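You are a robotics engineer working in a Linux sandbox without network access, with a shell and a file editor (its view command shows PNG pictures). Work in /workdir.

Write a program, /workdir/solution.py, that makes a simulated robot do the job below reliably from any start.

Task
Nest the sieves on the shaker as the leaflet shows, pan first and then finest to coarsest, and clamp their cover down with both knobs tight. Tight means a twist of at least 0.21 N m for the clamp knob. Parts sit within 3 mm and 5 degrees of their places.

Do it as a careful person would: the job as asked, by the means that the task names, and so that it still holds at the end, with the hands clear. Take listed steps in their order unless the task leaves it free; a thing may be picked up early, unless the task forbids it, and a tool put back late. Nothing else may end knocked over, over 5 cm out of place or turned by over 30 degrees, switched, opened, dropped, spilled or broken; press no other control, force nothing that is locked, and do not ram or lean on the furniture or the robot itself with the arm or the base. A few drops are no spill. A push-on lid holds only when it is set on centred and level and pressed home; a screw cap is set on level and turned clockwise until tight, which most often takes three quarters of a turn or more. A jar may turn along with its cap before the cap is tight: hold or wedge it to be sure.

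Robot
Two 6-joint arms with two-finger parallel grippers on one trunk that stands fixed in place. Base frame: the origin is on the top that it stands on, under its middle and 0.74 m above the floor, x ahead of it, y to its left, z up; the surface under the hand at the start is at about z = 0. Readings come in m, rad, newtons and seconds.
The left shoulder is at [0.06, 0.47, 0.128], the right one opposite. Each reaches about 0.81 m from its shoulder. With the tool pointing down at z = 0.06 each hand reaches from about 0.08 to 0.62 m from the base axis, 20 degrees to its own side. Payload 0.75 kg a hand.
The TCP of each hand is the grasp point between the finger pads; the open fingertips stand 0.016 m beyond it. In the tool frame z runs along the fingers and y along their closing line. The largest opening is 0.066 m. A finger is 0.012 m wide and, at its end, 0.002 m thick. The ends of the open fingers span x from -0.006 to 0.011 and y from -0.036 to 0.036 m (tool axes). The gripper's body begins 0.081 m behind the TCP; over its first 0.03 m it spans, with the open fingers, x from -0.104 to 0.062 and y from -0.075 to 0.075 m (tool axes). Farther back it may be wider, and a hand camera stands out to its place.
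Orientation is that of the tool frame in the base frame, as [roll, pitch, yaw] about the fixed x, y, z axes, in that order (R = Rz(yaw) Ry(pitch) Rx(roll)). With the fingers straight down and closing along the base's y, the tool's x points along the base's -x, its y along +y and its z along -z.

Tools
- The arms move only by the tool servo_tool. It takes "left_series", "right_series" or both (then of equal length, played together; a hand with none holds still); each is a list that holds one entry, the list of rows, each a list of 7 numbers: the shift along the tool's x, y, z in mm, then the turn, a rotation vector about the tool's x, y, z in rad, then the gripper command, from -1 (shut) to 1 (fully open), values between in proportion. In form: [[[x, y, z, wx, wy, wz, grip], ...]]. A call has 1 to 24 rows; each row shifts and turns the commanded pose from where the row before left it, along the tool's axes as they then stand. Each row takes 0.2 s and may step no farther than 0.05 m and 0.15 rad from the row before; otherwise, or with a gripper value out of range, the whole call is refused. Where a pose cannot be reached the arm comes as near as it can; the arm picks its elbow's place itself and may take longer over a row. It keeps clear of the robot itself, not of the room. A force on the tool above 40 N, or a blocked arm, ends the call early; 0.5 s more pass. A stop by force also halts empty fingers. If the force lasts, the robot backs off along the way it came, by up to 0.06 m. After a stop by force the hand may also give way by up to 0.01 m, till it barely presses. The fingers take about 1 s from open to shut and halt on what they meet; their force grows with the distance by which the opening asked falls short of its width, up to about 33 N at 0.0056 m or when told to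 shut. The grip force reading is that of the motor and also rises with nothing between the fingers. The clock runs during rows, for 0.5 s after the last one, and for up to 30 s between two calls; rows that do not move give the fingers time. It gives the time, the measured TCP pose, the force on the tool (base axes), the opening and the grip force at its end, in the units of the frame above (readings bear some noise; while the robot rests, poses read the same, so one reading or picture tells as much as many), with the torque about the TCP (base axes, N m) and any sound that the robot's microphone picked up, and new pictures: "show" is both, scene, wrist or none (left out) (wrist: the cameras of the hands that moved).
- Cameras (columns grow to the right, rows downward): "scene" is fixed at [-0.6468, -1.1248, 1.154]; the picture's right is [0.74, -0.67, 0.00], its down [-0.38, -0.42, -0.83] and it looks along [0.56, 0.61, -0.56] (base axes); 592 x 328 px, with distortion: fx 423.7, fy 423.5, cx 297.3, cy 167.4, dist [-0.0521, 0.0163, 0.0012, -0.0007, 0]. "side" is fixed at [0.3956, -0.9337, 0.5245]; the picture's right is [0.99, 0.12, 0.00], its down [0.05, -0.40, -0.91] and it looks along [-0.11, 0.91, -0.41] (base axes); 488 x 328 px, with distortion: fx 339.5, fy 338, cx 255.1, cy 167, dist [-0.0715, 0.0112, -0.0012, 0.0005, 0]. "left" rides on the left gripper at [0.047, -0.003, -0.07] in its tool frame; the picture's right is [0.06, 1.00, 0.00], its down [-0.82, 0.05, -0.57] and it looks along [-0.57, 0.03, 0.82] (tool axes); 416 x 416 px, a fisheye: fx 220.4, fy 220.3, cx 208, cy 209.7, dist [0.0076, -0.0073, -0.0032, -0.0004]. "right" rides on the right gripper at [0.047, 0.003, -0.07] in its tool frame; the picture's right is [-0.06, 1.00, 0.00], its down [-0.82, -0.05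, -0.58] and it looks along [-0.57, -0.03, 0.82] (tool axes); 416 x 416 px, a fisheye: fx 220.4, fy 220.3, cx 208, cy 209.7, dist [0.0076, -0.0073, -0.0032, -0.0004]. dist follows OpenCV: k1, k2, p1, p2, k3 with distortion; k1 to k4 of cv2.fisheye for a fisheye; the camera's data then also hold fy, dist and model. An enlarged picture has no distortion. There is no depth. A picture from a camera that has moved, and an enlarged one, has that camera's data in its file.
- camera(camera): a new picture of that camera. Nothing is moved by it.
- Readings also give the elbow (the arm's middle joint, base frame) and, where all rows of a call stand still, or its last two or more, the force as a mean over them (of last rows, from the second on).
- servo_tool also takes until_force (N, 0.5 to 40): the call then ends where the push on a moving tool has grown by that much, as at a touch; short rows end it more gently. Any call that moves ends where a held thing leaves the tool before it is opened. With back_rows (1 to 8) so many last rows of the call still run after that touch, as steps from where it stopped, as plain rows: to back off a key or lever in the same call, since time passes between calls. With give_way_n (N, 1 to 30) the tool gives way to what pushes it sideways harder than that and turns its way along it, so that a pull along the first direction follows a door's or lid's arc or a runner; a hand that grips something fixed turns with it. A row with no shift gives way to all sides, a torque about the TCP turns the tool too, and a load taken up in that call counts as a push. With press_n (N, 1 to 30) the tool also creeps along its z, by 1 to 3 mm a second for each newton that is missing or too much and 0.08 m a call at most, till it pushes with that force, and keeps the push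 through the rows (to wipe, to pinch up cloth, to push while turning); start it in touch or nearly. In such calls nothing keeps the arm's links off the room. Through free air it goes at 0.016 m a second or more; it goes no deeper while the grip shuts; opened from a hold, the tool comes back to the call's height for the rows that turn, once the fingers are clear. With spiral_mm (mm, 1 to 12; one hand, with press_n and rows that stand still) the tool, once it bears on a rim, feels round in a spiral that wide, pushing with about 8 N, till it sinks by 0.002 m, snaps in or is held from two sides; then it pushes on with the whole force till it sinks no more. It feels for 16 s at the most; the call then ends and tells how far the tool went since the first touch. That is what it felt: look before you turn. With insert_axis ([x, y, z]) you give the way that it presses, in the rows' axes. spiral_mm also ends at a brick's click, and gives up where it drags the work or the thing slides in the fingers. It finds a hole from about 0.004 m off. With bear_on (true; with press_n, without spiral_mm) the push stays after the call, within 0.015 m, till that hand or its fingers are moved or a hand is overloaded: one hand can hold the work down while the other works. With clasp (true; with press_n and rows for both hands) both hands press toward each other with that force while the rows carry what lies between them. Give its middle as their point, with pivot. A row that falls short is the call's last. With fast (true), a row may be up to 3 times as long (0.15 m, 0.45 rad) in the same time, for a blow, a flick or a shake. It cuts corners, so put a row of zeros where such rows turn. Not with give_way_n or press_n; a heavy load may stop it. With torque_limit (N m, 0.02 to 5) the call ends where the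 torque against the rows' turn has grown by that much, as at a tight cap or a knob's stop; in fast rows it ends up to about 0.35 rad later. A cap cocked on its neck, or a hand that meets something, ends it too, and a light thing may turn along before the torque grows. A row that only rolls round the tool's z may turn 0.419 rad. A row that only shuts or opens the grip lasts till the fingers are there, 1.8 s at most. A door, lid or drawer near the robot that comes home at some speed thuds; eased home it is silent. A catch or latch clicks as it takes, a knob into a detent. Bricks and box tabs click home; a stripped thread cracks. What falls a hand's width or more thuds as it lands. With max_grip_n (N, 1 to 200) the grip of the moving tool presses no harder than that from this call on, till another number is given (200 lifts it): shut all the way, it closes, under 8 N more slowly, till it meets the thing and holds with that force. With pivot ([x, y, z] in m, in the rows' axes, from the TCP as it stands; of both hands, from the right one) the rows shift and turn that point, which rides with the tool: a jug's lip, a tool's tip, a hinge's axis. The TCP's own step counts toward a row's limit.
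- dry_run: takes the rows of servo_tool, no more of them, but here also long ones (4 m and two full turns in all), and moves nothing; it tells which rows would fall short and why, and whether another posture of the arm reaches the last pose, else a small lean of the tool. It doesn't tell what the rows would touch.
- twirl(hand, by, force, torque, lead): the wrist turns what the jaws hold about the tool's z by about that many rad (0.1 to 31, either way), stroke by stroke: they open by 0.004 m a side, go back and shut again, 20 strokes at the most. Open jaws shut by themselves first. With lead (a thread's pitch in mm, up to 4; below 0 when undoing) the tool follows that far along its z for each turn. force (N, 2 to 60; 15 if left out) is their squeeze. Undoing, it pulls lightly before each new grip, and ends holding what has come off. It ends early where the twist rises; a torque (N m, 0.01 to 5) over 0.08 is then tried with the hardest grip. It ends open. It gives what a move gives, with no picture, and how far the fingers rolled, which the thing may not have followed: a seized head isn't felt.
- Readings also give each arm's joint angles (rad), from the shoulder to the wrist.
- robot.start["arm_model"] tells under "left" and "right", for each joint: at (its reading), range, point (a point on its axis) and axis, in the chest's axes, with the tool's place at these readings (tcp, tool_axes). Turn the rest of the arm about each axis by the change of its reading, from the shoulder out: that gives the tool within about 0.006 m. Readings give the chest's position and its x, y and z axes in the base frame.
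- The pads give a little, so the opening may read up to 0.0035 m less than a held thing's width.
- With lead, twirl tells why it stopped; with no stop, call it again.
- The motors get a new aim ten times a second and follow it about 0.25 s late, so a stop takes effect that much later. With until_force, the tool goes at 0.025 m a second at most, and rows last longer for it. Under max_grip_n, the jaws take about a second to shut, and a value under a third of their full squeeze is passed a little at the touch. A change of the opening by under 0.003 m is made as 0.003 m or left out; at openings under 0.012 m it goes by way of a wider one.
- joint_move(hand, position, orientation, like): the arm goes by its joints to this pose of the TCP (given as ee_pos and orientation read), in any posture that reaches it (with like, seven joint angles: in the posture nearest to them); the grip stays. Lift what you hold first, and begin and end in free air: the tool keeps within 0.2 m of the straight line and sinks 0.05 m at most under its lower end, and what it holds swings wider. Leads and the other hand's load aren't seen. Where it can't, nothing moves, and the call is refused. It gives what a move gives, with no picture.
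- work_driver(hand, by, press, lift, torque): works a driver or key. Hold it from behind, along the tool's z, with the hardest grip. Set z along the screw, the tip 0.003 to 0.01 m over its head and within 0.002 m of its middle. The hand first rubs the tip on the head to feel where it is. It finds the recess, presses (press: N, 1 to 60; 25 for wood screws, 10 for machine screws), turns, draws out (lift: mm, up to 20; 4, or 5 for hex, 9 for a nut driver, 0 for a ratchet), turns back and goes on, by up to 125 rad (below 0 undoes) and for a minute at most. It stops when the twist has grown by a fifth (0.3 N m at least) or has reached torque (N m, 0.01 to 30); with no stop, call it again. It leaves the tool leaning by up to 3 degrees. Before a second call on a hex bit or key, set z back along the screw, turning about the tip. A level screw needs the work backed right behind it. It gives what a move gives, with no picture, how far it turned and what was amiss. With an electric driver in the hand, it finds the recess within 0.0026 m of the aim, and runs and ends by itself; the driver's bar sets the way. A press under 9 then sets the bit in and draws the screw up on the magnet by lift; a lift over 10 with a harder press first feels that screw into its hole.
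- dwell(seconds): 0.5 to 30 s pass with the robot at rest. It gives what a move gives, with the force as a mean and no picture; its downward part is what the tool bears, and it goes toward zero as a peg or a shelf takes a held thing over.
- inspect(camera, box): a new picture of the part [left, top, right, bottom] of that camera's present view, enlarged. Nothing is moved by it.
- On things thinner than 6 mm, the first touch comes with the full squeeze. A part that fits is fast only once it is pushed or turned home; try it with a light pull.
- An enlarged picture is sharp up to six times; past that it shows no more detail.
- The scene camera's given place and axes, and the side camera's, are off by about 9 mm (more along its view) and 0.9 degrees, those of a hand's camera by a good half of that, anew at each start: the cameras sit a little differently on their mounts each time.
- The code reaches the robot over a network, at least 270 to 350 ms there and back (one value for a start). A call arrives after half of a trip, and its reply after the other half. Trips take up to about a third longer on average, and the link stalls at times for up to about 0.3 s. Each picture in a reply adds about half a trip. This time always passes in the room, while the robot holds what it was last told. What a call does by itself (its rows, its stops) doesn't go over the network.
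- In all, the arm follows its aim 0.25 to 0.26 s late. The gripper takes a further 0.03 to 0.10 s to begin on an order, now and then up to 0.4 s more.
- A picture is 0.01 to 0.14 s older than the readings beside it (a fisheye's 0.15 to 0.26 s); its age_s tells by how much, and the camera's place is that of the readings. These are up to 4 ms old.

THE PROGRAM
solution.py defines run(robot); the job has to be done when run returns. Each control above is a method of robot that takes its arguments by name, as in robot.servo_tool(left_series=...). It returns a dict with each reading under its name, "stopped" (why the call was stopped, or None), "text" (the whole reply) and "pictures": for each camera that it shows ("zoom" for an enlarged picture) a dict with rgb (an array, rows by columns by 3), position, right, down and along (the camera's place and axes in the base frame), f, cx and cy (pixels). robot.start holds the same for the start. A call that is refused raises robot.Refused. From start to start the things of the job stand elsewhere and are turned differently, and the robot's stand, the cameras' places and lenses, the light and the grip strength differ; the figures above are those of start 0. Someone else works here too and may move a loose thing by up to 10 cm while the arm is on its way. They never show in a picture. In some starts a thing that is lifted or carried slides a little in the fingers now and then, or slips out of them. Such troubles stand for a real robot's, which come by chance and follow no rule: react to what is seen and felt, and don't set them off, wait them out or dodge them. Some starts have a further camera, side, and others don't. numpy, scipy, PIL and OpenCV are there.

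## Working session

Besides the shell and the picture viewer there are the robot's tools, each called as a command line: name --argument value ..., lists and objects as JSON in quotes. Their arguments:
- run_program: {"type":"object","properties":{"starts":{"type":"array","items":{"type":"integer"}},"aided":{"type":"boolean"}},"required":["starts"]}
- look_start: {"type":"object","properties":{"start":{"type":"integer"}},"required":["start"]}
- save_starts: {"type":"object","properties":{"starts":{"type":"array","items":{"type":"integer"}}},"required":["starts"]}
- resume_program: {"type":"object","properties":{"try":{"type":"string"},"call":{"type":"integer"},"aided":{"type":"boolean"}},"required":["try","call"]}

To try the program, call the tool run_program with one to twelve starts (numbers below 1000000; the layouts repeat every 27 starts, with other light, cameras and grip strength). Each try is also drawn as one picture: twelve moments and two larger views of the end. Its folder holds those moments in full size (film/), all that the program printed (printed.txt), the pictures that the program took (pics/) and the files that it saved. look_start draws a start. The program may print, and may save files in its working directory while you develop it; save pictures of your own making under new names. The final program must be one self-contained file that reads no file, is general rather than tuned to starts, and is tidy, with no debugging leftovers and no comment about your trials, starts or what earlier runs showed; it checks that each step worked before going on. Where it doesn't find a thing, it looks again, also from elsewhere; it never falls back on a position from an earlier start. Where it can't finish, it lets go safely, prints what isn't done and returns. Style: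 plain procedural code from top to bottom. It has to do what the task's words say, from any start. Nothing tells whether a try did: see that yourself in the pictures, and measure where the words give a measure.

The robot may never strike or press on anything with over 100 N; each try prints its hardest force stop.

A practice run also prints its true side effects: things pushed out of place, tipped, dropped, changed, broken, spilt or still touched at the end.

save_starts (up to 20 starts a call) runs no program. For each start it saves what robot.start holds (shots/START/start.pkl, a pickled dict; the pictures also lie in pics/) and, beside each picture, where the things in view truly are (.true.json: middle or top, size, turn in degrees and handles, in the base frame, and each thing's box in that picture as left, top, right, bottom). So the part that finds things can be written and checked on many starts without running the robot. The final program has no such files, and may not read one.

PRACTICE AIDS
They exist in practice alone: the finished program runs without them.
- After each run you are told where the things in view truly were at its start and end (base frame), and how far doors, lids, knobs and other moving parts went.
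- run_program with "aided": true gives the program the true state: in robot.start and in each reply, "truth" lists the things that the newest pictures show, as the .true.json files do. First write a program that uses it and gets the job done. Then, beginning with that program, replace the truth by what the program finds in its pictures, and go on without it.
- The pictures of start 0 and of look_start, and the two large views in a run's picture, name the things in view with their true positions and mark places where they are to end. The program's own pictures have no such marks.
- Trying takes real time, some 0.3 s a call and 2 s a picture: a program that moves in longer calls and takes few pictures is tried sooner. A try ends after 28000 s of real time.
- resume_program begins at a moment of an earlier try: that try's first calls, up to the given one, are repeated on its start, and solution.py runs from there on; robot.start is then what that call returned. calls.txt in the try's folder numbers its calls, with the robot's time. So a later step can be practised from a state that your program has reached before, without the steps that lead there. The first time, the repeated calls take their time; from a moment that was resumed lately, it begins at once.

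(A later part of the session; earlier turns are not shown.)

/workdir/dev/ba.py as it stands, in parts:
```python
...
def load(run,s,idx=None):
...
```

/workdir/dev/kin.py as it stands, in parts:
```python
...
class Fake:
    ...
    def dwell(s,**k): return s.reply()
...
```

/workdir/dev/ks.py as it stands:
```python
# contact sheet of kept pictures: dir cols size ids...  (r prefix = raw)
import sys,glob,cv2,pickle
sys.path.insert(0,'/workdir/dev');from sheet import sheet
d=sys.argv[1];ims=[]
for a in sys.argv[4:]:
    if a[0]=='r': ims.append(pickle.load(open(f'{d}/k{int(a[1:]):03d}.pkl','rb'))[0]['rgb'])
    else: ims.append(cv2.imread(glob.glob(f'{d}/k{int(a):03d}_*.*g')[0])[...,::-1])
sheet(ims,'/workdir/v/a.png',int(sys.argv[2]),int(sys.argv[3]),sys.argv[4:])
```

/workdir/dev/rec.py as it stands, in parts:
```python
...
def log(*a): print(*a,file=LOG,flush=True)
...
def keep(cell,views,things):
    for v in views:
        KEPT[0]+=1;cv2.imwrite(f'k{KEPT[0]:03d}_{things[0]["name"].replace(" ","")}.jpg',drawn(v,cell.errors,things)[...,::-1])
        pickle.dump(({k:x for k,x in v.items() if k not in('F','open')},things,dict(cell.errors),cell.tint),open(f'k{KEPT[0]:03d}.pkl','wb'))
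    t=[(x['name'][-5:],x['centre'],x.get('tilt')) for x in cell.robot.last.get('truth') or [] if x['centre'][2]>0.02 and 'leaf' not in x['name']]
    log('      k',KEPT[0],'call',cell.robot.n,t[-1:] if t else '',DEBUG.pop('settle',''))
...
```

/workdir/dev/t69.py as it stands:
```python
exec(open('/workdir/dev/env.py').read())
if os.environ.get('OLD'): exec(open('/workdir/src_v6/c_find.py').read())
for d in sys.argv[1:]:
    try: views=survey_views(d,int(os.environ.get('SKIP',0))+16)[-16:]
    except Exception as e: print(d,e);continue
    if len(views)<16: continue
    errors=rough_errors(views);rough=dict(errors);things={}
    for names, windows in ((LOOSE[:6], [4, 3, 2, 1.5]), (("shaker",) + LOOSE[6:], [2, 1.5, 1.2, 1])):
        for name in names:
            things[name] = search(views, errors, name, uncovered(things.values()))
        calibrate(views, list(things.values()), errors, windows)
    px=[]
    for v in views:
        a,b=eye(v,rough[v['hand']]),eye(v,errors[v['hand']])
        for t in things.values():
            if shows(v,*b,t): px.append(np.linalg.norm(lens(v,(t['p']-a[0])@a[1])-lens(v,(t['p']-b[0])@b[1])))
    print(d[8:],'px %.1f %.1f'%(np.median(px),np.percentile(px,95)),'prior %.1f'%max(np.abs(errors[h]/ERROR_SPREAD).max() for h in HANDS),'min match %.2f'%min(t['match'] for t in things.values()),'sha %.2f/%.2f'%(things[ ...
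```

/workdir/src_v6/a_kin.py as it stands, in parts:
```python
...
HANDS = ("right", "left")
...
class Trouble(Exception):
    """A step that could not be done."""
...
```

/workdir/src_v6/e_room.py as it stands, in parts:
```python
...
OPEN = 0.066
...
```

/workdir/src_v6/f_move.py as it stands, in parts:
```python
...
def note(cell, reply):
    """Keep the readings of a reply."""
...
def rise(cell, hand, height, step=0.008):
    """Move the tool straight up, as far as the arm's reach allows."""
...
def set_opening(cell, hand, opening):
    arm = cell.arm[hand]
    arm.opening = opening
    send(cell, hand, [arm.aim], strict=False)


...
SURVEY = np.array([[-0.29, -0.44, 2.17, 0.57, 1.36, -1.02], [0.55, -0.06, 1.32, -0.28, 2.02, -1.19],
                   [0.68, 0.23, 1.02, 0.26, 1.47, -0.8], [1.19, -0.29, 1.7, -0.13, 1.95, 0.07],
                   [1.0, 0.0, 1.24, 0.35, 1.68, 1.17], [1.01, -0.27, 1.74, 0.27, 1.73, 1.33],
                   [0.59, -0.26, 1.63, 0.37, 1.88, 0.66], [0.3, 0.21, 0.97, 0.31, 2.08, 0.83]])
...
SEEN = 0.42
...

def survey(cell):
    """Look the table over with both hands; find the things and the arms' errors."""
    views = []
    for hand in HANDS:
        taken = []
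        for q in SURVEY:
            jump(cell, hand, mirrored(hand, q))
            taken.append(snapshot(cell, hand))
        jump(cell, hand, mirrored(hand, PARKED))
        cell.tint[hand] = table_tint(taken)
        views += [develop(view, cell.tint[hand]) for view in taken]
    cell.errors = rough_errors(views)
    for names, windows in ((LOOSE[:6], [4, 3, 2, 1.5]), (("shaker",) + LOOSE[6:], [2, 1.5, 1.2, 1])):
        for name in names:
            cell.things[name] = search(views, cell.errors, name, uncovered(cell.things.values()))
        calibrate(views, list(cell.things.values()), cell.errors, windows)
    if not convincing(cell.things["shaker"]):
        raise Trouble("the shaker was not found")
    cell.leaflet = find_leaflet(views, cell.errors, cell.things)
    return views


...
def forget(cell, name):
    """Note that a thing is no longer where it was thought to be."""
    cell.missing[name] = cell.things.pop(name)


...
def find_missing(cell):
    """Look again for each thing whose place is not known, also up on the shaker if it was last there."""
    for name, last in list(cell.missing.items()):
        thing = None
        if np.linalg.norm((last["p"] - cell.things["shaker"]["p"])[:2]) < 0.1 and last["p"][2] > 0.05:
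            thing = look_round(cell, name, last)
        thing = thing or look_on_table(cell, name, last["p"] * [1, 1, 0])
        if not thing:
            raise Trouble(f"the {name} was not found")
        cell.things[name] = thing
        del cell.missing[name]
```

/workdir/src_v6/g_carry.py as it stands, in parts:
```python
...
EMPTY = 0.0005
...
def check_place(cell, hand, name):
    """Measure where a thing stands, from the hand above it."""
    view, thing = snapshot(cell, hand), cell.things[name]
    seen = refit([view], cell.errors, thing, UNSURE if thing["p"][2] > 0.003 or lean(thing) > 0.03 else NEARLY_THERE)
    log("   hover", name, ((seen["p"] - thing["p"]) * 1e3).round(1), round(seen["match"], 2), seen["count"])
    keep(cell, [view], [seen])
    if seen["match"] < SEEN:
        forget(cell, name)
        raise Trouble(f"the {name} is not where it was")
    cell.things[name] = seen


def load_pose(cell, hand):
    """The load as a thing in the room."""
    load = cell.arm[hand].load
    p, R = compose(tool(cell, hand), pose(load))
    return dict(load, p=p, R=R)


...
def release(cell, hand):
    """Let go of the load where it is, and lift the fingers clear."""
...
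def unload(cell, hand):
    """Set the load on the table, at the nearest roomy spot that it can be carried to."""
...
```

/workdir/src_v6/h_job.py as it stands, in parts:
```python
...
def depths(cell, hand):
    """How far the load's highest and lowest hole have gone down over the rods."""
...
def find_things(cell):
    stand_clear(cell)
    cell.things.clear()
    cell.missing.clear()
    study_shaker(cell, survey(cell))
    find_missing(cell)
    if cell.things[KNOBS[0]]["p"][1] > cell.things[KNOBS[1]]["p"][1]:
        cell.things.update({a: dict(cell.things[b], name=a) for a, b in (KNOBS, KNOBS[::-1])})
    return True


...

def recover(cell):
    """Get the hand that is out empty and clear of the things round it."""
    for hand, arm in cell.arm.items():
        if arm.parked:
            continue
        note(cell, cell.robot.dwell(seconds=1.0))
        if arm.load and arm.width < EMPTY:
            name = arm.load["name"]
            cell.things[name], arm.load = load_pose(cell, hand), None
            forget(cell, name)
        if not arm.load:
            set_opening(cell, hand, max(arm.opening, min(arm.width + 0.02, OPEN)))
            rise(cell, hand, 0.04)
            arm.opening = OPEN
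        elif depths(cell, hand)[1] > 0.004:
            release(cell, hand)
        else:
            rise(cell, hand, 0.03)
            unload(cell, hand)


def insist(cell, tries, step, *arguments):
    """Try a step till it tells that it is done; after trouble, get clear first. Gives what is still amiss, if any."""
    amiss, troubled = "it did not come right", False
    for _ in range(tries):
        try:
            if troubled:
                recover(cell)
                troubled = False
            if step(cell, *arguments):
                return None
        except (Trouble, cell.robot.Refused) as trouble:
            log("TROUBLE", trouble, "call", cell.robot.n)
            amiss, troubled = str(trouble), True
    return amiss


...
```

```bash
cd /workdir; python - <<'E'
p='src/e_room.py';s=open(p).read()
p='src/f_move.py';s=open(p).read()
s=s.replace('''def survey(cell):
    """Look the table over with both hands; find the things and the arms' errors."""
    views = []
    for hand in HANDS:
        taken = []
        for q in SURVEY:
''','''def survey(cell):
    """Look the table over with both hands; find the things and the arms' errors. A second look is from other angles."""
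    views, sway = [], np.array([0.1, 0, 0, 0.12, 0, 0.3]) * bool(cell.things)
    cell.things, cell.missing = {}, {}
    for hand in HANDS:
        taken = []
        for q in SURVEY + cell.random.uniform(-sway, sway, SURVEY.shape):
''')
open(p,'w').write(s)
p='src/h_job.py';s=open(p).read()
s=s.replace('''    cell.things.clear()
    cell.missing.clear()
''','')
open(p,'w').write(s)
E
cd dev; export OMP_NUM_THREADS=1; (python t69.py ../runs/036_start* > /tmp/a1.txt &  python t69.py ../runs/031_start* ../runs/02[5-9]_start* > /tmp/a2.txt &) ; cd ..; grep -n -B12 -A12 "stopped" runs/038_start45/log.txt | cut -c1-200 | head -80; grep -c TROUBLE runs/038*/log.txt; grep TROUBLE runs/038*/log.txt | grep -v start30
```

```text
242-      k 73 call 567  
243-   gap -0.19 [ -0.3  79.9 222.3] 0.71
244-SAVED 14 call 568 clock 1234.5
245-wrench knob 1 (np.float64(0.1469927408180353), 'right') [40. 95.  5.] call 568
246-      k 74 call 574  
247-   gap 1.16 [  0.1 -79.1 223.7] 0.73
248-   loose idle 0.15 [(0.07, 0.0272), (0.11, 0.0272), (0.14, 0.0272), (0.11, 0.0272), (0.11, 0.0268), (0.05, 0.0268), (0.02, 0.0268), (0.02, 0.0268), (0.1, 0.0268), (0.1, 0.0268), (0.09, 0.0268), (0
249-   loose idle 0.15 [(0.16, 0.0272), (0.19, 0.0272), (0.15, 0.0272), (0.08, 0.0272), (0.13, 0.0268), (0.12, 0.0268), (0.08, 0.0268), (0.11, 0.0268), (0.07, 0.0268), (0.12, 0.0268), (0.15, 0.0268), 
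250-   loose idle 0.15 [(0.13, 0.0268), (0.15, 0.0268), (0.2, 0.0268), (0.16, 0.0268), (0.15, 0.0268), (0.12, 0.0268), (0.07, 0.0268), (0.12, 0.0268), (0.12, 0.0268), (0.12, 0.0268), (0.14, 0.0268), (
251-   loose idle 0.15 [(0.25, 0.0268), (0.21, 0.0268), (0.23, 0.0268), (0.21, 0.0268), (0.2, 0.0268), (0.19, 0.0268), (0.15, 0.0268), (0.18, 0.0268), (0.19, 0.0268), (0.23, 0.0268), (0.26, 0.0268), (
252-   loose idle 0.15 [(0.29, 0.0268), (0.28, 0.0268), (0.27, 0.0268), (0.34, 0.0268), (0.28, 0.0268), (0.31, 0.0268), (0.26, 0.0268), (0.24, 0.0272), (0.24, 0.0272), (0.26, 0.0272), (0.22, 0.0276), 
253-   loose idle 0.15 [(0.04, 0.0276), (0.13, 0.0268), (0.22, 0.0268), (0.36, 0.0268), (0.31, 0.0268), (0.29, 0.0264), (0.34, 0.0264), (0.2, 0.0264), (0.36, 0.0256), (0.31, 0.0264), (0.36, 0.0248), (
254:call 673 stopped: stopped in row 2 (right hand): the force on the tool passed its limit at 40 N (the readings are from after the stop); the commanded pose is now the measured one
255:TROUBLE the right arm fell short: stopped in row 2 (right hand): the force on the tool passed its limit at 40 N (the readings are from after the stop); the commanded pose is now the measured one c
256-wrench knob 1 (np.float64(0.1469927408180353), 'right') [40. 95.  5.] call 677
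257-      k 75 call 682  
258-   gap -0.34 [  0.2 -79.2 222.2] 0.74
259-   tight idle 0.16 [(0.51, 0.0288)] []
260-      k 76 call 702  
261-   gap -0.39 [ -0.1 -79.3 222.1] 0.77
262-SAVED 15 call 703 clock 1436.9
263-wrench knob 2 (np.float64(0.21570092135123367), 'left') [  35.   25. -110.] call 703
264-      k 77 call 709  
265-   gap -0.46 [  0.3  79.7 222. ] 0.74
266-   tight idle 0.16 [(0.39, 0.0292), (0.29, 0.0288), (0.08, 0.028), (0.45, 0.0272)] []
267-      k 78 call 738  
runs/038_start29/log.txt:1
runs/038_start30/log.txt:8
runs/038_start31/log.txt:2
runs/038_start35/log.txt:6
runs/038_start36/log.txt:1
runs/038_start40/log.txt:0
runs/038_start42/log.txt:0
runs/038_start44/log.txt:1
runs/038_start45/log.txt:1
runs/038_start46/log.txt:1
runs/038_start47/log.txt:1
runs/038_start48/log.txt:1
runs/038_start29/log.txt:TROUBLE the bar is not where it was call 310
runs/038_start31/log.txt:TROUBLE the left arm fell short: stopped in row 12 (left hand): the held thing left the tool; the commanded pose is now the measured one call 267
runs/038_start31/log.txt:TROUBLE the knob 2 is not where it was call 433
runs/038_start35/log.txt:TROUBLE the right arm fell short: stopped in row 4 (right hand): the held thing left the tool; the commanded pose is now the measured one call 213
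runs/038_start35/log.txt:TROUBLE the bar is not in the fingers as it should be call 326
runs/038_start35/log.txt:TROUBLE the bar is not in the fingers as it should be call 345
runs/038_start35/log.txt:TROUBLE the bar is not in the fingers as it should be call 363
runs/038_start35/log.txt:TROUBLE the bar is not in the fingers as it should be call 381
runs/038_start35/log.txt:TROUBLE the right arm fell short: stopped in row 4 (right hand): the held thing left the tool; the commanded pose is now the measured one call 383
runs/038_start36/log.txt:TROUBLE the blue is not where it was call 121
runs/038_start44/log.txt:TROUBLE the red is not where it was call 238
runs/038_start45/log.txt:TROUBLE the right arm fell short: stopped in row 2 (right hand): the force on the tool passed its limit at 40 N (the readings are from after the stop); the commanded pose is now the measured one call 673
runs/038_start46/log.txt:TROUBLE the red is not where it was call 240
runs/038_start47/log.txt:TROUBLE the right arm fell short: stopped in row 6 (right hand): the held thing left the tool; the commanded pose is now the measured one call 203
runs/038_start48/log.txt:TROUBLE the green is not where it was call 180
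```

```bash
cd /workdir; sed -n 248,254p runs/038_start45/log.txt | sed 's/, 0\.0[0-9]*)/)/g; s/[()]//g'; cat > dev/t64.py <<'E'
import glob,re,sys
import numpy as np
for d in sys.argv[1:]:
    print(d[8:]);acc=[]
    for l in open(d+'/log.txt'):
        m=re.match(r'\s+(tight|loose) idle (\S+) (\[.*?\)\]) (.*)',l)
        if l.startswith('wrench'): w=l.split('(')[0]+l.split("'")[1]+l.split(')')[-1].split('call')[0]
        if l.startswith('TROUBLE') and acc: print('   TROUBLE',w,len(acc),acc[-14:]);acc=[]
        if not m: continue
        acc+=[int(round(a*100)) for a,b in eval(m[3])]
        if m[1]=='tight': print('  ',w[7:],'idle',m[2],len(acc),acc[-14:],'w %.1f'%(eval(m[3])[-1][1]*1e3));acc=[]
E
cd dev; python t64.py ../runs/038_start*
```

```text
   loose idle 0.15 [0.07, 0.11, 0.14, 0.11, 0.11, 0.05, 0.02, 0.02, 0.1, 0.1, 0.09, 0.06] []
   loose idle 0.15 [0.16, 0.19, 0.15, 0.08, 0.13, 0.12, 0.08, 0.11, 0.07, 0.12, 0.15, 0.15] []
   loose idle 0.15 [0.13, 0.15, 0.2, 0.16, 0.15, 0.12, 0.07, 0.12, 0.12, 0.12, 0.14, 0.17] []
   loose idle 0.15 [0.25, 0.21, 0.23, 0.21, 0.2, 0.19, 0.15, 0.18, 0.19, 0.23, 0.26, 0.3] []
   loose idle 0.15 [0.29, 0.28, 0.27, 0.34, 0.28, 0.31, 0.26, 0.24, 0.24, 0.26, 0.22, 0.16] []
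   loose idle 0.15 [0.04, 0.13, 0.22, 0.36, 0.31, 0.29, 0.34, 0.2, 0.36, 0.31, 0.36, 0.32] []
call 673 stopped: stopped in row 2 right hand: the force on the tool passed its limit at 40 N the readings are from after the stop; the commanded pose is now the measured one
038_start29
   knob 2 left [  35.   25. -110.]  idle 0.14 54 [14, 15, 11, 16, 13, 11, 19, 38, 29, 29, 14, 7, 5, 52] w 27.8
   knob 1 right [40. 95.  5.]  idle 0.17 72 [21, 32, 31, 24, 15, -1, 31, 26, 19, 10, 4, -1, 30, 46] w 27.8
   knob 2 left [  35.   25. -110.]  idle 0.15 18 [-5, 41, 27, 18, 4, -3, -1, 38, 21, 21, 14, 1, 4, 44] w 27.8
038_start30
038_start31
   knob 2 left [  30.   30. -105.]  idle 0.13 37 [23, 24, 25, 21, 26, 27, 23, 33, 34, 35, 41, 41, 42, 47] w 27.0
   knob 1 left [ 45. 355. 265.]  idle 0.14 54 [30, 20, 27, 34, 34, 30, 29, 31, 27, 30, 26, 19, 24, 48] w 24.6
   knob 2 left [  30.   30. -105.]  idle 0.12 1 [68] w 27.0
038_start35
   knob 2 left [ 35.   0. -90.]  idle 0.14 42 [10, 6, 9, 8, 15, 17, 21, 20, 22, 24, 20, 19, 22, 56] w 27.8
   knob 1 right [ 35. 110. -25.]  idle 0.17 56 [11, 13, 9, 9, 16, 19, 21, 27, 23, 30, 29, 29, 32, 83] w 27.0
   knob 2 left [ 35.   0. -90.]  idle 0.15 1 [57] w 28.5
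038_start36
   knob 2 left [  30.   30. -105.]  idle 0.15 43 [11, 13, 11, 15, 14, 16, 15, 15, 21, 16, 18, 17, 20, 76] w 27.0
   knob 1 left [ 45. 355. 265.]  idle 0.16 58 [22, 14, 20, 20, 25, 22, 22, 20, 14, 10, 16, 17, 18, 64] w 27.5
   knob 2 left [  30.   30. -105.]  idle 0.14 1 [91] w 27.0
038_start40
   knob 2 left [ 30. 335. 245.]  idle 0.12 20 [19, 20, 21, 22, 29, 27, 28, 42, 46, 55, 44, 49, 27, 44] w 26.4
   knob 1 right [ 30. 120. -15.]  idle 0.12 55 [34, 33, 30, 33, 28, 36, 35, 45, 40, 42, 45, 48, 51, 47] w 27.6
   knob 2 left [ 30. 335. 245.]  idle 0.14 5 [12, -10, 41, 40, 52] w 28.3
038_start42
   knob 2 left [  35.   15. -120.]  idle 0.18 5 [37, 27, 9, 10, 70] w 27.4
   knob 1 right [ 35. 115. -20.]  idle 0.17 38 [18, 17, 21, 22, 20, 27, 32, 38, 32, 34, 35, 36, 35, 62] w 27.4
   knob 2 left [  35.   15. -120.]  idle 0.17 5 [36, 21, 15, 19, 70] w 27.4
038_start44
   knob 2 left [  30.   30. -105.]  idle 0.14 30 [20, 23, 25, 26, 28, 26, 31, 32, 29, 35, 30, 34, 37, 70] w 27.5
   knob 1 left [ 45. 355. 265.]  idle 0.15 23 [18, 22, 19, 28, 24, 28, 24, 20, 20, 17, 22, 26, 29, 64] w 27.7
   knob 2 left [  30.   30. -105.]  idle 0.14 2 [13, 50] w 28.7
038_start45
   knob 2 left [  35.   25. -110.]  idle 0.16 23 [15, 20, 26, 24, 27, 33, 35, 36, 39, 37, 41, 41, 39, 76] w 27.2
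   TROUBLE wrench knob 1 right [40. 95.  5.]  72 [22, 16, 4, 13, 22, 36, 31, 29, 34, 20, 36, 31, 36, 32]
   knob 1 right [40. 95.  5.]  idle 0.16 1 [51] w 28.8
   knob 2 left [  35.   25. -110.]  idle 0.16 4 [39, 29, 8, 45] w 27.2
038_start46
   knob 2 left [  35.   25. -110.]  idle 0.16 9 [25, 19, 20, 16, 20, 15, 19, 18, 65] w 27.0
   knob 1 right [40. 95.  5.]  idle 0.14 61 [35, 41, 39, 40, 39, 39, 39, 36, 40, 42, 44, 48, 47, 44] w 28.4
   knob 2 left [  35.   25. -110.]  idle 0.15 3 [24, 24, 64] w 26.8
038_start47
   knob 2 left [  35.   25. -110.]  idle 0.18 47 [15, 6, 10, 11, 12, 14, 12, 15, 16, 35, 33, 32, 32, 72] w 27.1
   knob 1 right [40. 95.  5.]  idle 0.13 61 [35, 37, 37, 39, 38, 33, 30, 34, 39, 43, 48, 48, 53, 53] w 27.1
   knob 2 left [  35.   25. -110.]  idle 0.17 1 [43] w 28.8
038_start48
   knob 2 left [  35.   25. -110.]  idle 0.13 15 [14, 21, 17, 15, 12, 11, 13, 8, 15, 18, 22, 22, 18, 62] w 27.0
   knob 1 right [40. 95.  5.]  idle 0.13 69 [14, 18, 17, 17, 21, 26, 23, 23, 23, 22, 18, 19, 19, 50] w 27.0
   knob 2 left [  35.   25. -110.]  idle 0.13 3 [24, 40, 68] w 27.0
```

```bash
cd /workdir; grep -n -A75 "^bar " runs/038_start35/log.txt | cut -c1-170 | head -110
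```

```text
134:bar right merit 0.0181 tilt 35.0 stop None call 316
135-   hover bar [-0.5 -5.5 -0.7] 0.51 112
136-      k 40 call 320  
137-   load [-0.5 -1.   0.7] turn [-2.7  2.6  0.3] 0.41 141 width 0.0355
138-      k 41 call 326  [0.8, 0.6]
139-TROUBLE the bar is not in the fingers as it should be call 326
140-   load [ 7.  -2.9  2. ] turn [-1.3  5.1  0.4] 0.44 126 width 0.0355
141-      k 42 call 331  
142:bar right merit 0.0170 tilt 35.0 stop None call 335
143-   hover bar [ 0.3 -0.7 -0.4] 0.48 110
144-      k 43 call 338  
145-   load [-1.4 -2.6  0.1] turn [-1.6  0.8  0.8] 0.34 143 width 0.0355
146-      k 44 call 345  [0.7, 1.2, 0.9]
147-TROUBLE the bar is not in the fingers as it should be call 345
148-   load [-1.6 -2.8  0.2] turn [-0.4  0.4  0.9] 0.32 143 width 0.0355
149-      k 45 call 350  
150:bar right merit 0.0169 tilt 35.0 stop None call 354
151-   hover bar [-1.8 -3.2  0.3] 0.45 107
152-      k 46 call 357  
153-   load [ 8.8 -7.7 -0.7] turn [0.2 0.4 0.8] 0.4 122 width 0.0355
154-      k 47 call 363  [0.5, 0.3]
155-TROUBLE the bar is not in the fingers as it should be call 363
156-   load [10.8 -7.3 -2.5] turn [-2.2 -0.3 -0.1] 0.41 120 width 0.0355
157-      k 48 call 368  
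158:bar right merit 0.0166 tilt 35.0 stop None call 372
159-   hover bar [-1.  -1.4  0.1] 0.44 106
160-      k 49 call 375  
161-   load [11.  -8.2 -2.7] turn [-2.5 -1.  -0.1] 0.4 121 width 0.0355
162-      k 50 call 381  [0.8, 0.8]
163-TROUBLE the bar is not in the fingers as it should be call 381
164-call 383 stopped: stopped in row 4 (right hand): the held thing left the tool; the commanded pose is now the measured one
165-TROUBLE the right arm fell short: stopped in row 4 (right hand): the held thing left the tool; the commanded pose is now the measured one call 383
166-   look_for bar [ 0.2518 -0.2858  0.    ] 0.76 0.79
167-      k 52 call 394  
168:bar right merit 0.0166 tilt 35.0 stop None call 394
169-   hover bar [-0.2 -0.6 -0.3] 0.93 127
170-      k 53 call 398  
171-   load [ 0.3 -0.8  0.4] turn [-0.4  0.1 -0.3] 0.84 141 width 0.0355
172-      k 54 call 404  [0.6, 0.8]
173-   load [-0.3  0.2  0. ] turn [0.3 1.  0.3] 0.83 142 width 0.0355
174-      k 55 call 407  
175-   above [-0.3 -0.1  3. ]
176-   load [-0.4 -0.4  0.1] turn [ 0.1 -0.8  0. ] 0.78 142 width 0.0355
177-      k 56 call 416  [2.8, 1.4, 1.0, 1.0, 1.7, 0.6]
178-   rods: off [-0.5  0.5] depth 15.7 slant 0.1 []
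179-   down [-0.2  0.9  2.7]
180-   placed bar [-0.1  1.2 -0.4] lean 2.6 0.79 125
181-      k 57 call 422  
182-SAVED 9 call 422 clock None
183-knob 1 right merit 0.0204 tilt 40.0 stop None call 422
184-   hover knob 1 [ 1.1 -0.1 -1.6] 0.81 62
185-      k 58 call 425  
186-   load [0.1 0.  1.5] turn [ 0.4 -0.9 -1.7] 0.84 128 width 0.0289
187-      k 60 call 433  [1.4, 0.9, 0.9]
188-   load [ 0.5  0.5 -0.7] turn [ 0.2 -0.1 -3.1] 0.84 130 width 0.0278
189-      k 62 call 438  
190-   bar [ 0.9  1.4 -1.6] 0.7 156
191-      k 63 call 438  
192-   above [0.1 0.4 1.4]
193-   load [-1.3 -0.6 -0.6] turn [ 0.4 -0.1 -0.6] 0.77 130 width 0.0274
194-      k 65 call 443  [0.8]
195-   rods: off [0.1 0.5] depth 11.5 slant 0.0 []
196-   down [-0.9 -0.2  0.1]
197-   placed knob 1 [ 2.1  2.6 -1.8] lean 1.7 0.79 61
198-      k 66 call 449  
199-SAVED 10 call 449 clock None
200-knob 2 left merit 0.0288 tilt 25.0 stop None call 449
201-   hover knob 2 [-0.3  0.2 -0.8] 0.66 30
202-      k 67 call 453  
203-   load [1.4 0.5 0.2] turn [-0.7 -1.3 -0.8] 0.78 124 width 0.0285
204-      k 69 call 460  [0.9, 0.9]
205-   load [-0.3  0.2  0.2] turn [ 1.   0.2 -0.9] 0.83 124 width 0.0285
206-      k 71 call 465  
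207-   bar [ 1.6  0.3 -2.4] 0.73 95
208-      k 72 call 465  
209-   above [-0.7  0.5  3.3]
210-   load [-0.2 -0.2  0.2] turn [-0.1  0.4  0.5] 0.81 124 width 0.0285
211-      k 74 call 471  [2.2, 0.9]
212-   rods: off [0.9 0.1] depth 5.2 slant 0.0 []
213-   down [ 0.1 -1.   0.9]
214-   placed knob 2 [ 1.6 -2.3 -2. ] lean 6.8 0.63 30
215-      k 75 call 477  
216-SAVED 11 call 477 clock None
217-wrench knob 1 (np.float64(0.18940543992447584), 'right') [ 35. 110. -25.] call 477
218-      k 76 call 483  
219-   gap 7.55 [ -0.6 -79.9 230. ] 0.81
220-      stroke True 0.21 0.0281 []
221-      stroke True 0.25 0.0278 []
222-      stroke True 0.24 0.027 []
223-      stroke True 0.26 0.0266 []
224-      stroke True 0.27 0.0266 []
225-      stroke True 0.26 0.0266 []
226-      k 77 call 499  
227-   gap 4.69 [ -0.8 -79.7 227.2] 0.77
228-      stroke True 0.29 0.0266 []
229-      stroke True 0.27 0.0266 []
230-      stroke True 0.28 0.0266 []
231-      stroke True 0.29 0.0266 []
232-      stroke True 0.38 0.0266 []
233-      stroke True 0.35 0.0266 []
234-      k 78 call 515  
235-   gap 1.76 [ -0.8 -79.5 224.3] 0.75
236-      stroke True 0.25 0.0266 []
237-      k 79 call 521  
238-   gap 1.25 [ -0.9 -79.5 223.8] 0.73
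239-SAVED 12 call 522 clock 1089.1
240-wrench knob 2 (np.float64(0.16143250246881943), 'left') [ 35.   0. -90.] call 522
241-      k 80 call 528  
242-   gap 7.15 [  0.8  80.1 229.6] 0.84
243-      stroke True 0.22 0.0285 []
```

```bash
cd /workdir/dev; python ks.py ../runs/038_start35 3 560 40 41 44 47 49 53; cat /tmp/a1.txt /tmp/a2.txt
```

```text
(no output)
```

View /workdir/v/a.png

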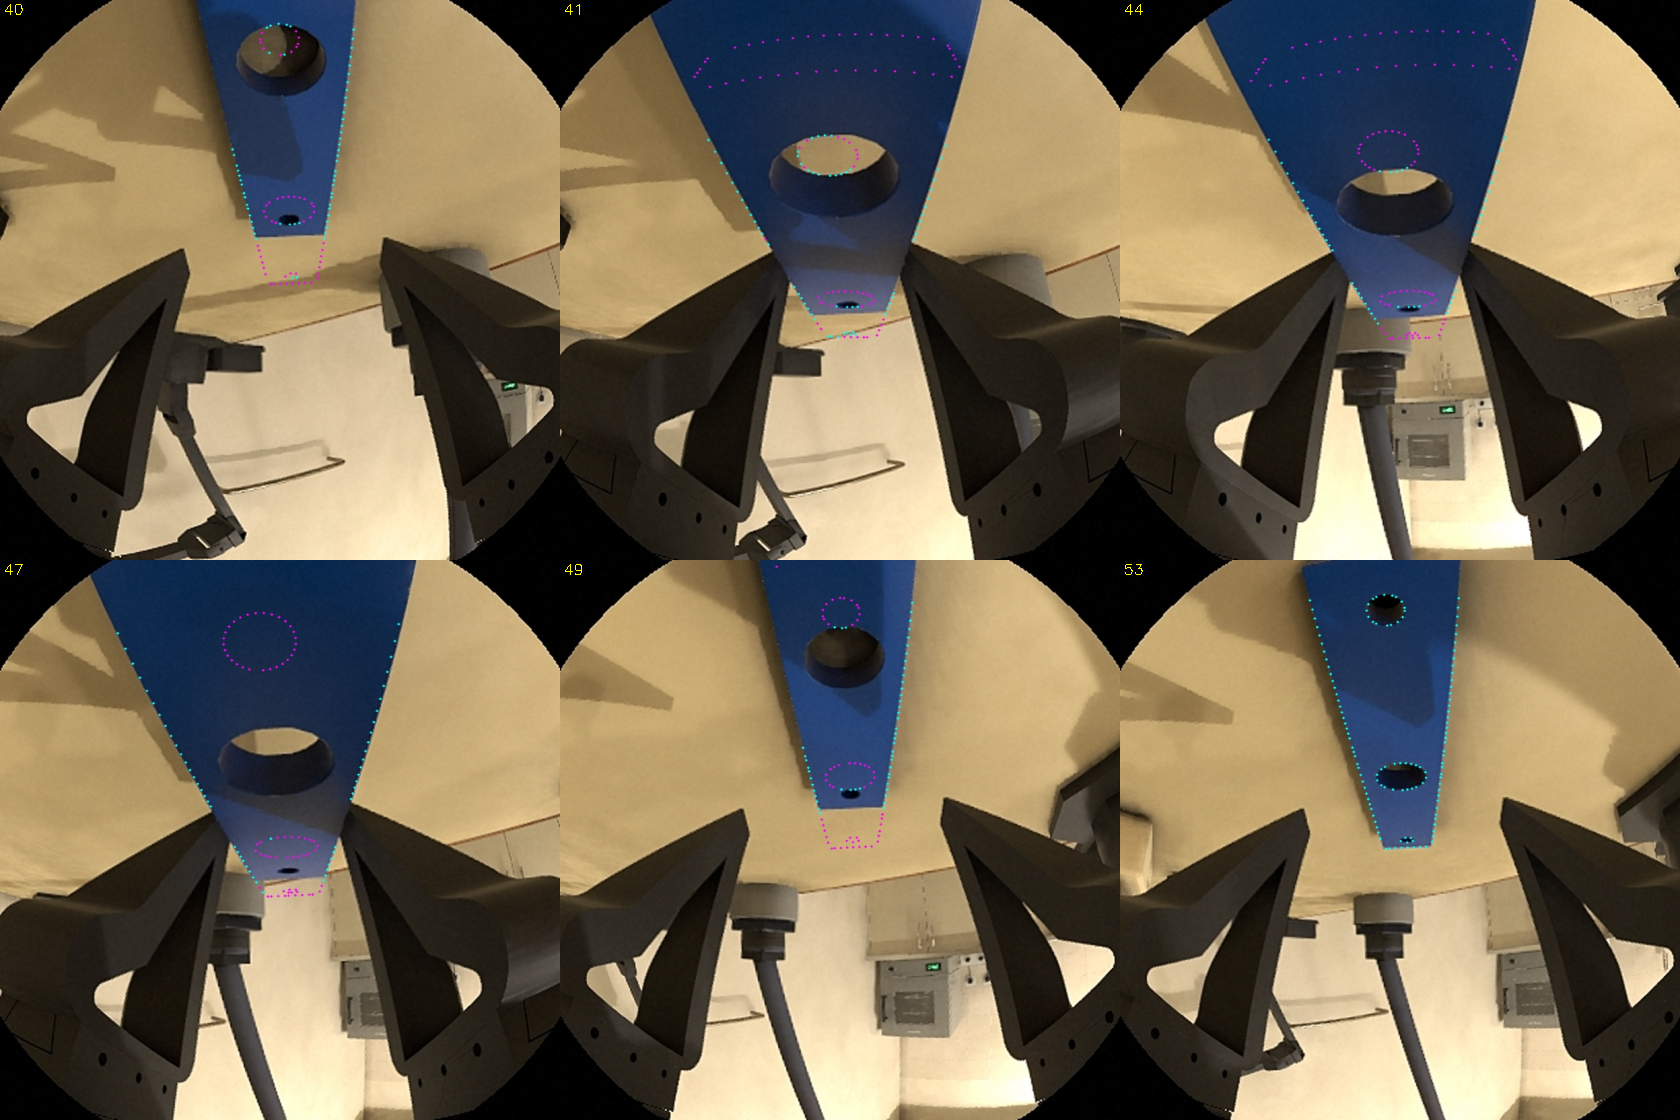

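```bash
cd /workdir/dev; cat > t71.py <<'E'
import re,sys,collections
import numpy as np
S=collections.defaultdict(list)
for d in sys.argv[1:]:
    cur=None
    for l in open(d+'/log.txt'):
        m=re.match(r'\s+hover (\w+).*\] ([\d.]+) (\d+)',l)
        if m: cur=m[1] if m[1] in('bar','knob','pan','cover') else 'sieve';S['hover',cur].append(float(m[2]))
        m=re.match(r'\s+load .*\] ([\d.]+) (\d+) width',l)
        if m: S['load',cur].append(float(m[1]))
        m=re.match(r'\s+placed .* ([\d.]+) (\d+)$',l)
        if m: S['placed',cur].append(float(m[1]))
        m=re.match(r'\s+round (\w+).* ([\d.]+)$',l)
        if m: S['round',m[1]].append(float(m[2]))
        m=re.match(r'\s+gap .* ([\d.]+)$',l)
        if m: S['gap',''].append(float(m[1]))
for k in sorted(S): v=np.sort(S[k]);print(k,len(v),'median',np.median(v),v[:14])
E
python t71.py ../runs/03[168]_start*; cat /tmp/a1.txt /tmp/a2.txt
```

```text
('gap', '') 399 median 0.75 [0.56 0.57 0.59 0.59 0.59 0.6  0.61 0.62 0.62 0.62 0.62 0.63 0.63 0.63]
('hover', 'bar') 49 median 0.9 [0.05 0.07 0.44 0.45 0.48 0.51 0.77 0.82 0.83 0.88 0.89 0.89 0.89 0.89]
('hover', 'cover') 33 median 0.8 [0.72 0.72 0.72 0.73 0.75 0.75 0.77 0.77 0.78 0.78 0.78 0.79 0.79 0.79]
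('hover', 'knob') 87 median 0.73 [0.01 0.03 0.52 0.53 0.55 0.59 0.64 0.66 0.66 0.67 0.67 0.67 0.67 0.67]
('hover', 'pan') 37 median 0.76 [0.16 0.18 0.44 0.66 0.69 0.69 0.71 0.72 0.72 0.72 0.73 0.73 0.73 0.73]
('hover', 'sieve') 179 median 0.83 [0.1  0.1  0.12 0.12 0.12 0.12 0.12 0.15 0.64 0.73 0.75 0.75 0.75 0.76]
('load', 'bar') 129 median 0.79 [0.32 0.34 0.4  0.4  0.4  0.41 0.41 0.44 0.48 0.65 0.67 0.69 0.7  0.7 ]
('load', 'cover') 94 median 0.7 [0.5  0.56 0.57 0.57 0.61 0.61 0.62 0.62 0.62 0.62 0.63 0.63 0.63 0.63]
('load', 'knob') 238 median 0.8 [0.41 0.44 0.44 0.45 0.51 0.54 0.55 0.56 0.57 0.59 0.62 0.66 0.68 0.68]
('load', 'pan') 100 median 0.74 [0.52 0.57 0.58 0.61 0.62 0.63 0.63 0.64 0.64 0.64 0.64 0.65 0.66 0.66]
('load', 'sieve') 500 median 0.79 [0.26 0.36 0.56 0.57 0.57 0.61 0.62 0.63 0.63 0.63 0.64 0.64 0.65 0.65]
('placed', 'bar') 31 median 0.74 [0.62 0.7  0.7  0.7  0.7  0.71 0.72 0.72 0.72 0.73 0.73 0.73 0.74 0.74]
('placed', 'cover') 31 median 0.78 [0.65 0.71 0.71 0.71 0.72 0.73 0.74 0.74 0.74 0.75 0.76 0.76 0.76 0.77]
('placed', 'knob') 60 median 0.685 [0.57 0.58 0.59 0.59 0.59 0.6  0.6  0.61 0.62 0.62 0.62 0.62 0.63 0.63]
('placed', 'pan') 31 median 0.79 [0.73 0.74 0.74 0.75 0.76 0.76 0.76 0.76 0.76 0.77 0.78 0.78 0.78 0.78]
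('placed', 'sieve') 159 median 0.81 [0.67 0.68 0.71 0.72 0.73 0.73 0.73 0.73 0.73 0.73 0.74 0.74 0.74 0.75]
('round', 'bar') 7 median 0.56 [0.27 0.35 0.36 0.56 0.66 0.67 0.71]
('round', 'blue') 2 median 0.7 [0.64 0.76]
('round', 'orange') 1 median 0.79 [0.79]
('round', 'red') 1 median 0.55 [0.55]
('round', 'yellow') 1 median 0.5 [0.5]
036_start27 px 1.6 2.4 prior 1.3 min match 0.57 sha 0.62/0.66 []
031_start12 px 2.7 4.8 prior 1.8 min match 0.53 sha 0.61/0.66 []
```

```bash
cd /workdir; grep -B2 -A6 -E "hover pan.* 0\.44 " runs/03[168]_start*/log.txt | cut -c1-190; grep -B3 -A3 -E "load .* 0\.(26|36|44|45|51) [0-9]+ width" runs/03[168]_start*/log.txt | grep -v 038_start35 | cut -c1-190 | head -70
```

```text
runs/031_start26/log.txt-      k 27 call 278 [('h pan', [0.407, -0.154, 0.031], 22)] 
runs/031_start26/log.txt-pan right merit 0.0430 tilt 30.0 stop [ 0.5487 -0.2559  0.    ] call 278
runs/031_start26/log.txt:   hover pan [-1.8 -1.9  1.9] 0.44 96
runs/031_start26/log.txt-      k 28 call 282 [('h pan', [0.407, -0.154, 0.031], 22)] 
runs/031_start26/log.txt-   load [ 3.2 -5.9  1.4] turn [-14.   -6.9  -2.3] 0.63 61 width 0.0024
runs/031_start26/log.txt-      k 29 call 292 [('h pan', [0.405, -0.156, 0.056], 15)] [0.9, 1.1, 1.3, 1.0, 2.5]
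runs/031_start26/log.txt-   load [-1.6 -4.8  5.2] turn [0.3 3.9 0.8] 0.61 49 width 0.0023
runs/031_start26/log.txt-      k 30 call 295 [('h pan', [0.556, -0.253, 0.053], 1)] 
runs/031_start26/log.txt-pan right merit 0.0267 tilt 40.0 stop None call 299
runs/031_start13/log.txt-knob 1 left merit 0.0104 tilt -5.0 stop [0.3059 0.1482 0.    ] call 353
runs/031_start13/log.txt-   hover knob 1 [ 0.8 -0.6 -2.2] 0.59 30
runs/031_start13/log.txt-      k 50 call 357 [('p bar', [0.334, -0.06, 0.217], 0)] 
runs/031_start13/log.txt:   load [-2.6  0.6  2. ] turn [ 0.4  8.4 -4.8] 0.44 102 width 0.0312
runs/031_start13/log.txt-      k 52 call 365 [(' knob', [0.453, 0.034, 0.054], 0)] [0.8, 1.7, 0.6]
runs/031_start13/log.txt:   load [-0.1  0.7 -0.2] turn [ 1.4  0.2 -0.2] 0.44 104 width 0.0312
runs/031_start13/log.txt-      k 54 call 369 [(' knob', [0.305, 0.149, 0.051], 8)] 
runs/031_start13/log.txt-knob 1 left merit 0.0231 tilt 35.0 stop [0.149  0.0134 0.    ] call 373
runs/031_start13/log.txt-   hover knob 1 [0.7 0.1 0.5] 0.78 59
--
runs/031_start17/log.txt-green left merit 0.0362 tilt 30.0 stop None call 174
runs/031_start17/log.txt-   hover green [-0.9  2.5  0.4] 0.79 111
runs/031_start17/log.txt-      k 15 call 177 [('sieve', [0.435, 0.089, 0.104], 0)] 
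runs/031_start17/log.txt:   load [ -4.  -10.5 -15.7] turn [-28.6  12.5   1. ] 0.26 82 width 0.0
runs/031_start17/log.txt-      k 16 call 186 [('sieve', [0.435, 0.089, 0.104], 0)] [1.2, 0.9, 1.4, 1.8, 0.7]
runs/031_start17/log.txt-TROUBLE the green is not in the fingers as it should be call 186
runs/031_start17/log.txt-   look_for green [ 0.3119 -0.1157 -0.    ] 0.26 0.79
--
runs/031_start26/log.txt-orange right merit 0.0222 tilt 35.0 stop None call 416
runs/031_start26/log.txt-   hover orange [ 0.3 -0.1 -0.5] 0.84 167
runs/031_start26/log.txt-      k 51 call 421 [('sieve', [0.435, 0.038, 0.148], 0)] 
runs/031_start26/log.txt:   load [ 5.5 -0.2  6.3] turn [ -0.5 -17.4  -0.6] 0.36 62 width 0.0
runs/031_start26/log.txt-      k 52 call 428 [('sieve', [0.435, 0.038, 0.148], 0)] [0.5, 1.3, 0.7]
runs/031_start26/log.txt-TROUBLE the orange is not in the fingers as it should be call 428
runs/031_start26/log.txt-   look_for orange [ 0.1682 -0.2599 -0.    ] 0.31 0.84
--
--
runs/038_start40/log.txt-knob 1 left merit 0.0104 tilt -5.0 stop [0.2063 0.1262 0.    ] call 308
runs/038_start40/log.txt-   hover knob 1 [ 1.9 -0.8 -2.2] 0.52 30
runs/038_start40/log.txt-      k 43 call 312  
runs/038_start40/log.txt:   load [-1.1  1.9  3.2] turn [-2.   2.5 -0.7] 0.51 104 width 0.03
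runs/038_start40/log.txt-      k 45 call 319  [1.0, 0.8]
runs/038_start40/log.txt:   load [-0.3  0.  -0. ] turn [0.1 0.  1.2] 0.45 104 width 0.03
runs/038_start40/log.txt-      k 47 call 323  
runs/038_start40/log.txt-knob 1 left merit 0.0300 tilt 30.0 stop [ 0.5118 -0.0118  0.    ] call 327
runs/038_start40/log.txt-   hover knob 1 [0.3 1.  0.1] 0.75 30
```

```bash
cd /workdir; python - <<'E'
p='src/g_carry.py';s=open(p).read()
s=s.replace('''    """Measure where a thing stands, from the hand above it."""
''','''    """Measure where a thing stands, from the hand above it. The bar's long sides fit even if it was moved along them."""
''')
s=s.replace('''    keep(cell, [view], [seen])
    if seen["match"] < SEEN:
        forget(cell, name)
        raise Trouble(f"the {name} is not where it was")
''','''    keep(cell, [view], [seen])
    if seen["match"] < (0.65 if name == "bar" and not thing.get("found anew") else SEEN):
        forget(cell, name)
        raise Trouble(f"the {name} is not where it was")
''')
open(p,'w').write(s)
p='src/f_move.py';s=open(p).read()
s=s.replace('''        cell.things[name] = thing
        del cell.missing[name]''','''        cell.things[name] = {**thing, "found anew": True}
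        del cell.missing[name]''')
open(p,'w').write(s)
p='src/h_job.py';s=open(p).read()
old=s[s.index('def recover'):s.index('def insist')]
new='''def recover(cell):
    """Get the hand that is out empty and clear of the things round it."""
    for hand, arm in cell.arm.items():
        if arm.parked:
            continue
        note(cell, cell.robot.dwell(seconds=1.0))
        name = arm.load and arm.load["name"]
        if arm.load and arm.width < EMPTY:
            cell.things[name], arm.load = load_pose(cell, hand), None
            forget(cell, name)
        if not arm.load:
            set_opening(cell, hand, max(arm.opening, min(arm.width + 0.02, OPEN)))
            rise(cell, hand, 0.04)
            arm.opening = OPEN
        elif depths(cell, hand)[1] > 0.004:
            release(cell, hand)
        else:
            rise(cell, hand, 0.03)
            unload(cell, hand)
            forget(cell, name)


'''
s=s.replace(old,new)
open(p,'w').write(s)
E
cd dev; cat slips.py; python slips.py ../runs/03[168]_start*; cat /tmp/a1.txt /tmp/a2.txt
```

```text
exec(open('/workdir/dev/env.py').read())
import glob
for d in sorted(glob.glob('runs/02[79]_*')+glob.glob('runs/03[1-9]_*')+glob.glob('runs/04*')) if len(sys.argv)<2 else sys.argv[1:]:
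    if not os.path.exists(d+'/calls.pkl'): continue
    C=calls(d);held={h:None for h in HANDS};o=[];picks=0
    for i,(n,k,r) in enumerate(C):
        if isinstance(r,str): continue
        for h in HANDS:
            if h+'_gripper_width' not in r: continue
            rows=k.get(h+'_series',[[]])[0];w=r[h+'_gripper_width'];z=r[h+'_ee_pos'][2]
            if rows and rows[-1][6]>-0.99: held[h]=None
            elif rows and not held[h] and w>0.001 and z<0.2: held[h]=(i,r['clock'],w,np.array(r[h+'_ee_pos']));picks+=1
            if held[h] and w<0.0005:
                a=held[h];o.append('call %d (grasp %d) width %.1f after %.1f s, dz %.0f, dxy %.0f %s rows %d'%(i,a[0],a[2]*1e3,r['clock']-a[1],(z-a[3][2])*1e3,np.linalg.norm((r[h+'_ee_pos']-a[3])[:2])*1e3,(r.get('stopped') or '')[:18],len(rows)));held[h]=None
    print(d,'picks',picks,*['\n     '+x for x in o])
../runs/031_start12 picks 10 
     call 355 (grasp 354) width 16.8 after 2.5 s, dz 37, dxy 2 stopped in row 5 ( rows 5 
     call 434 (grasp 406) width 35.5 after 56.6 s, dz 274, dxy 256 stopped in row 4 ( rows 4
../runs/031_start13 picks 13
../runs/031_start15 picks 11 
     call 115 (grasp 114) width 3.5 after 2.3 s, dz 32, dxy 2 stopped in row 5 ( rows 6
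../runs/031_start17 picks 14 
     call 185 (grasp 183) width 3.6 after 3.2 s, dz 39, dxy 1  rows 0
../runs/031_start2 picks 12
../runs/031_start24 picks 12
../runs/031_start26 picks 15 
     call 118 (grasp 114) width 2.6 after 7.2 s, dz 59, dxy 109 stopped in row 6 ( rows 24 
     call 141 (grasp 137) width 3.7 after 8.2 s, dz 74, dxy 125 stopped in row 11  rows 24 
     call 427 (grasp 425) width 2.3 after 3.1 s, dz 41, dxy 2  rows 0
../runs/031_start4 picks 12
../runs/036_start27 picks 12
../runs/036_start28 picks 12
../runs/036_start32 picks 11
../runs/036_start33 picks 10
../runs/036_start34 picks 13
../runs/036_start37 picks 12 
     call 279 (grasp 275) width 16.7 after 9.6 s, dz 52, dxy 99 stopped in row 6 ( rows 24
../runs/036_start38 picks 13 
     call 359 (grasp 358) width 28.1 after 2.7 s, dz 38, dxy 4 stopped in row 5 ( rows 5
../runs/036_start39 picks 11
../runs/036_start41 picks 12
../runs/036_start43 picks 12 
     call 248 (grasp 244) width 3.6 after 8.5 s, dz 116, dxy 87 stopped in row 7 ( rows 22
../runs/036_start51 picks 12
../runs/036_start52 picks 12
../runs/038_start29 picks 12
../runs/038_start30 picks 0
../runs/038_start31 picks 13 
     call 267 (grasp 263) width 2.4 after 9.2 s, dz 162, dxy 94 stopped in row 12  rows 23
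../runs/038_start35 picks 15 
     call 213 (grasp 209) width 2.2 after 7.6 s, dz 69, dxy 55 stopped in row 4 ( rows 24 
     call 383 (grasp 378) width 35.5 after 8.8 s, dz 68, dxy 4 stopped in row 4 ( rows 4
../runs/038_start36 picks 10
../runs/038_start40 picks 12
../runs/038_start42 picks 10
../runs/038_start44 picks 11
../runs/038_start45 picks 11
../runs/038_start46 picks 10
../runs/038_start47 picks 12 
     call 203 (grasp 202) width 3.4 after 2.5 s, dz 40, dxy 2 stopped in row 6 ( rows 6
../runs/038_start48 picks 11
036_start27 px 1.6 2.4 prior 1.3 min match 0.57 sha 0.62/0.66 []
036_start28 px 1.3 2.9 prior 1.4 min match 0.53 sha 0.62/0.64 []
036_start32 px 1.8 3.4 prior 1.2 min match 0.53 sha 0.62/0.68 []
031_start12 px 2.7 4.8 prior 1.8 min match 0.53 sha 0.61/0.66 []
031_start13 px 1.6 2.3 prior 1.1 min match 0.59 sha 0.62/0.66 []
031_start15 px 0.6 1.3 prior 1.1 min match 0.54 sha 0.58/0.60 []
```

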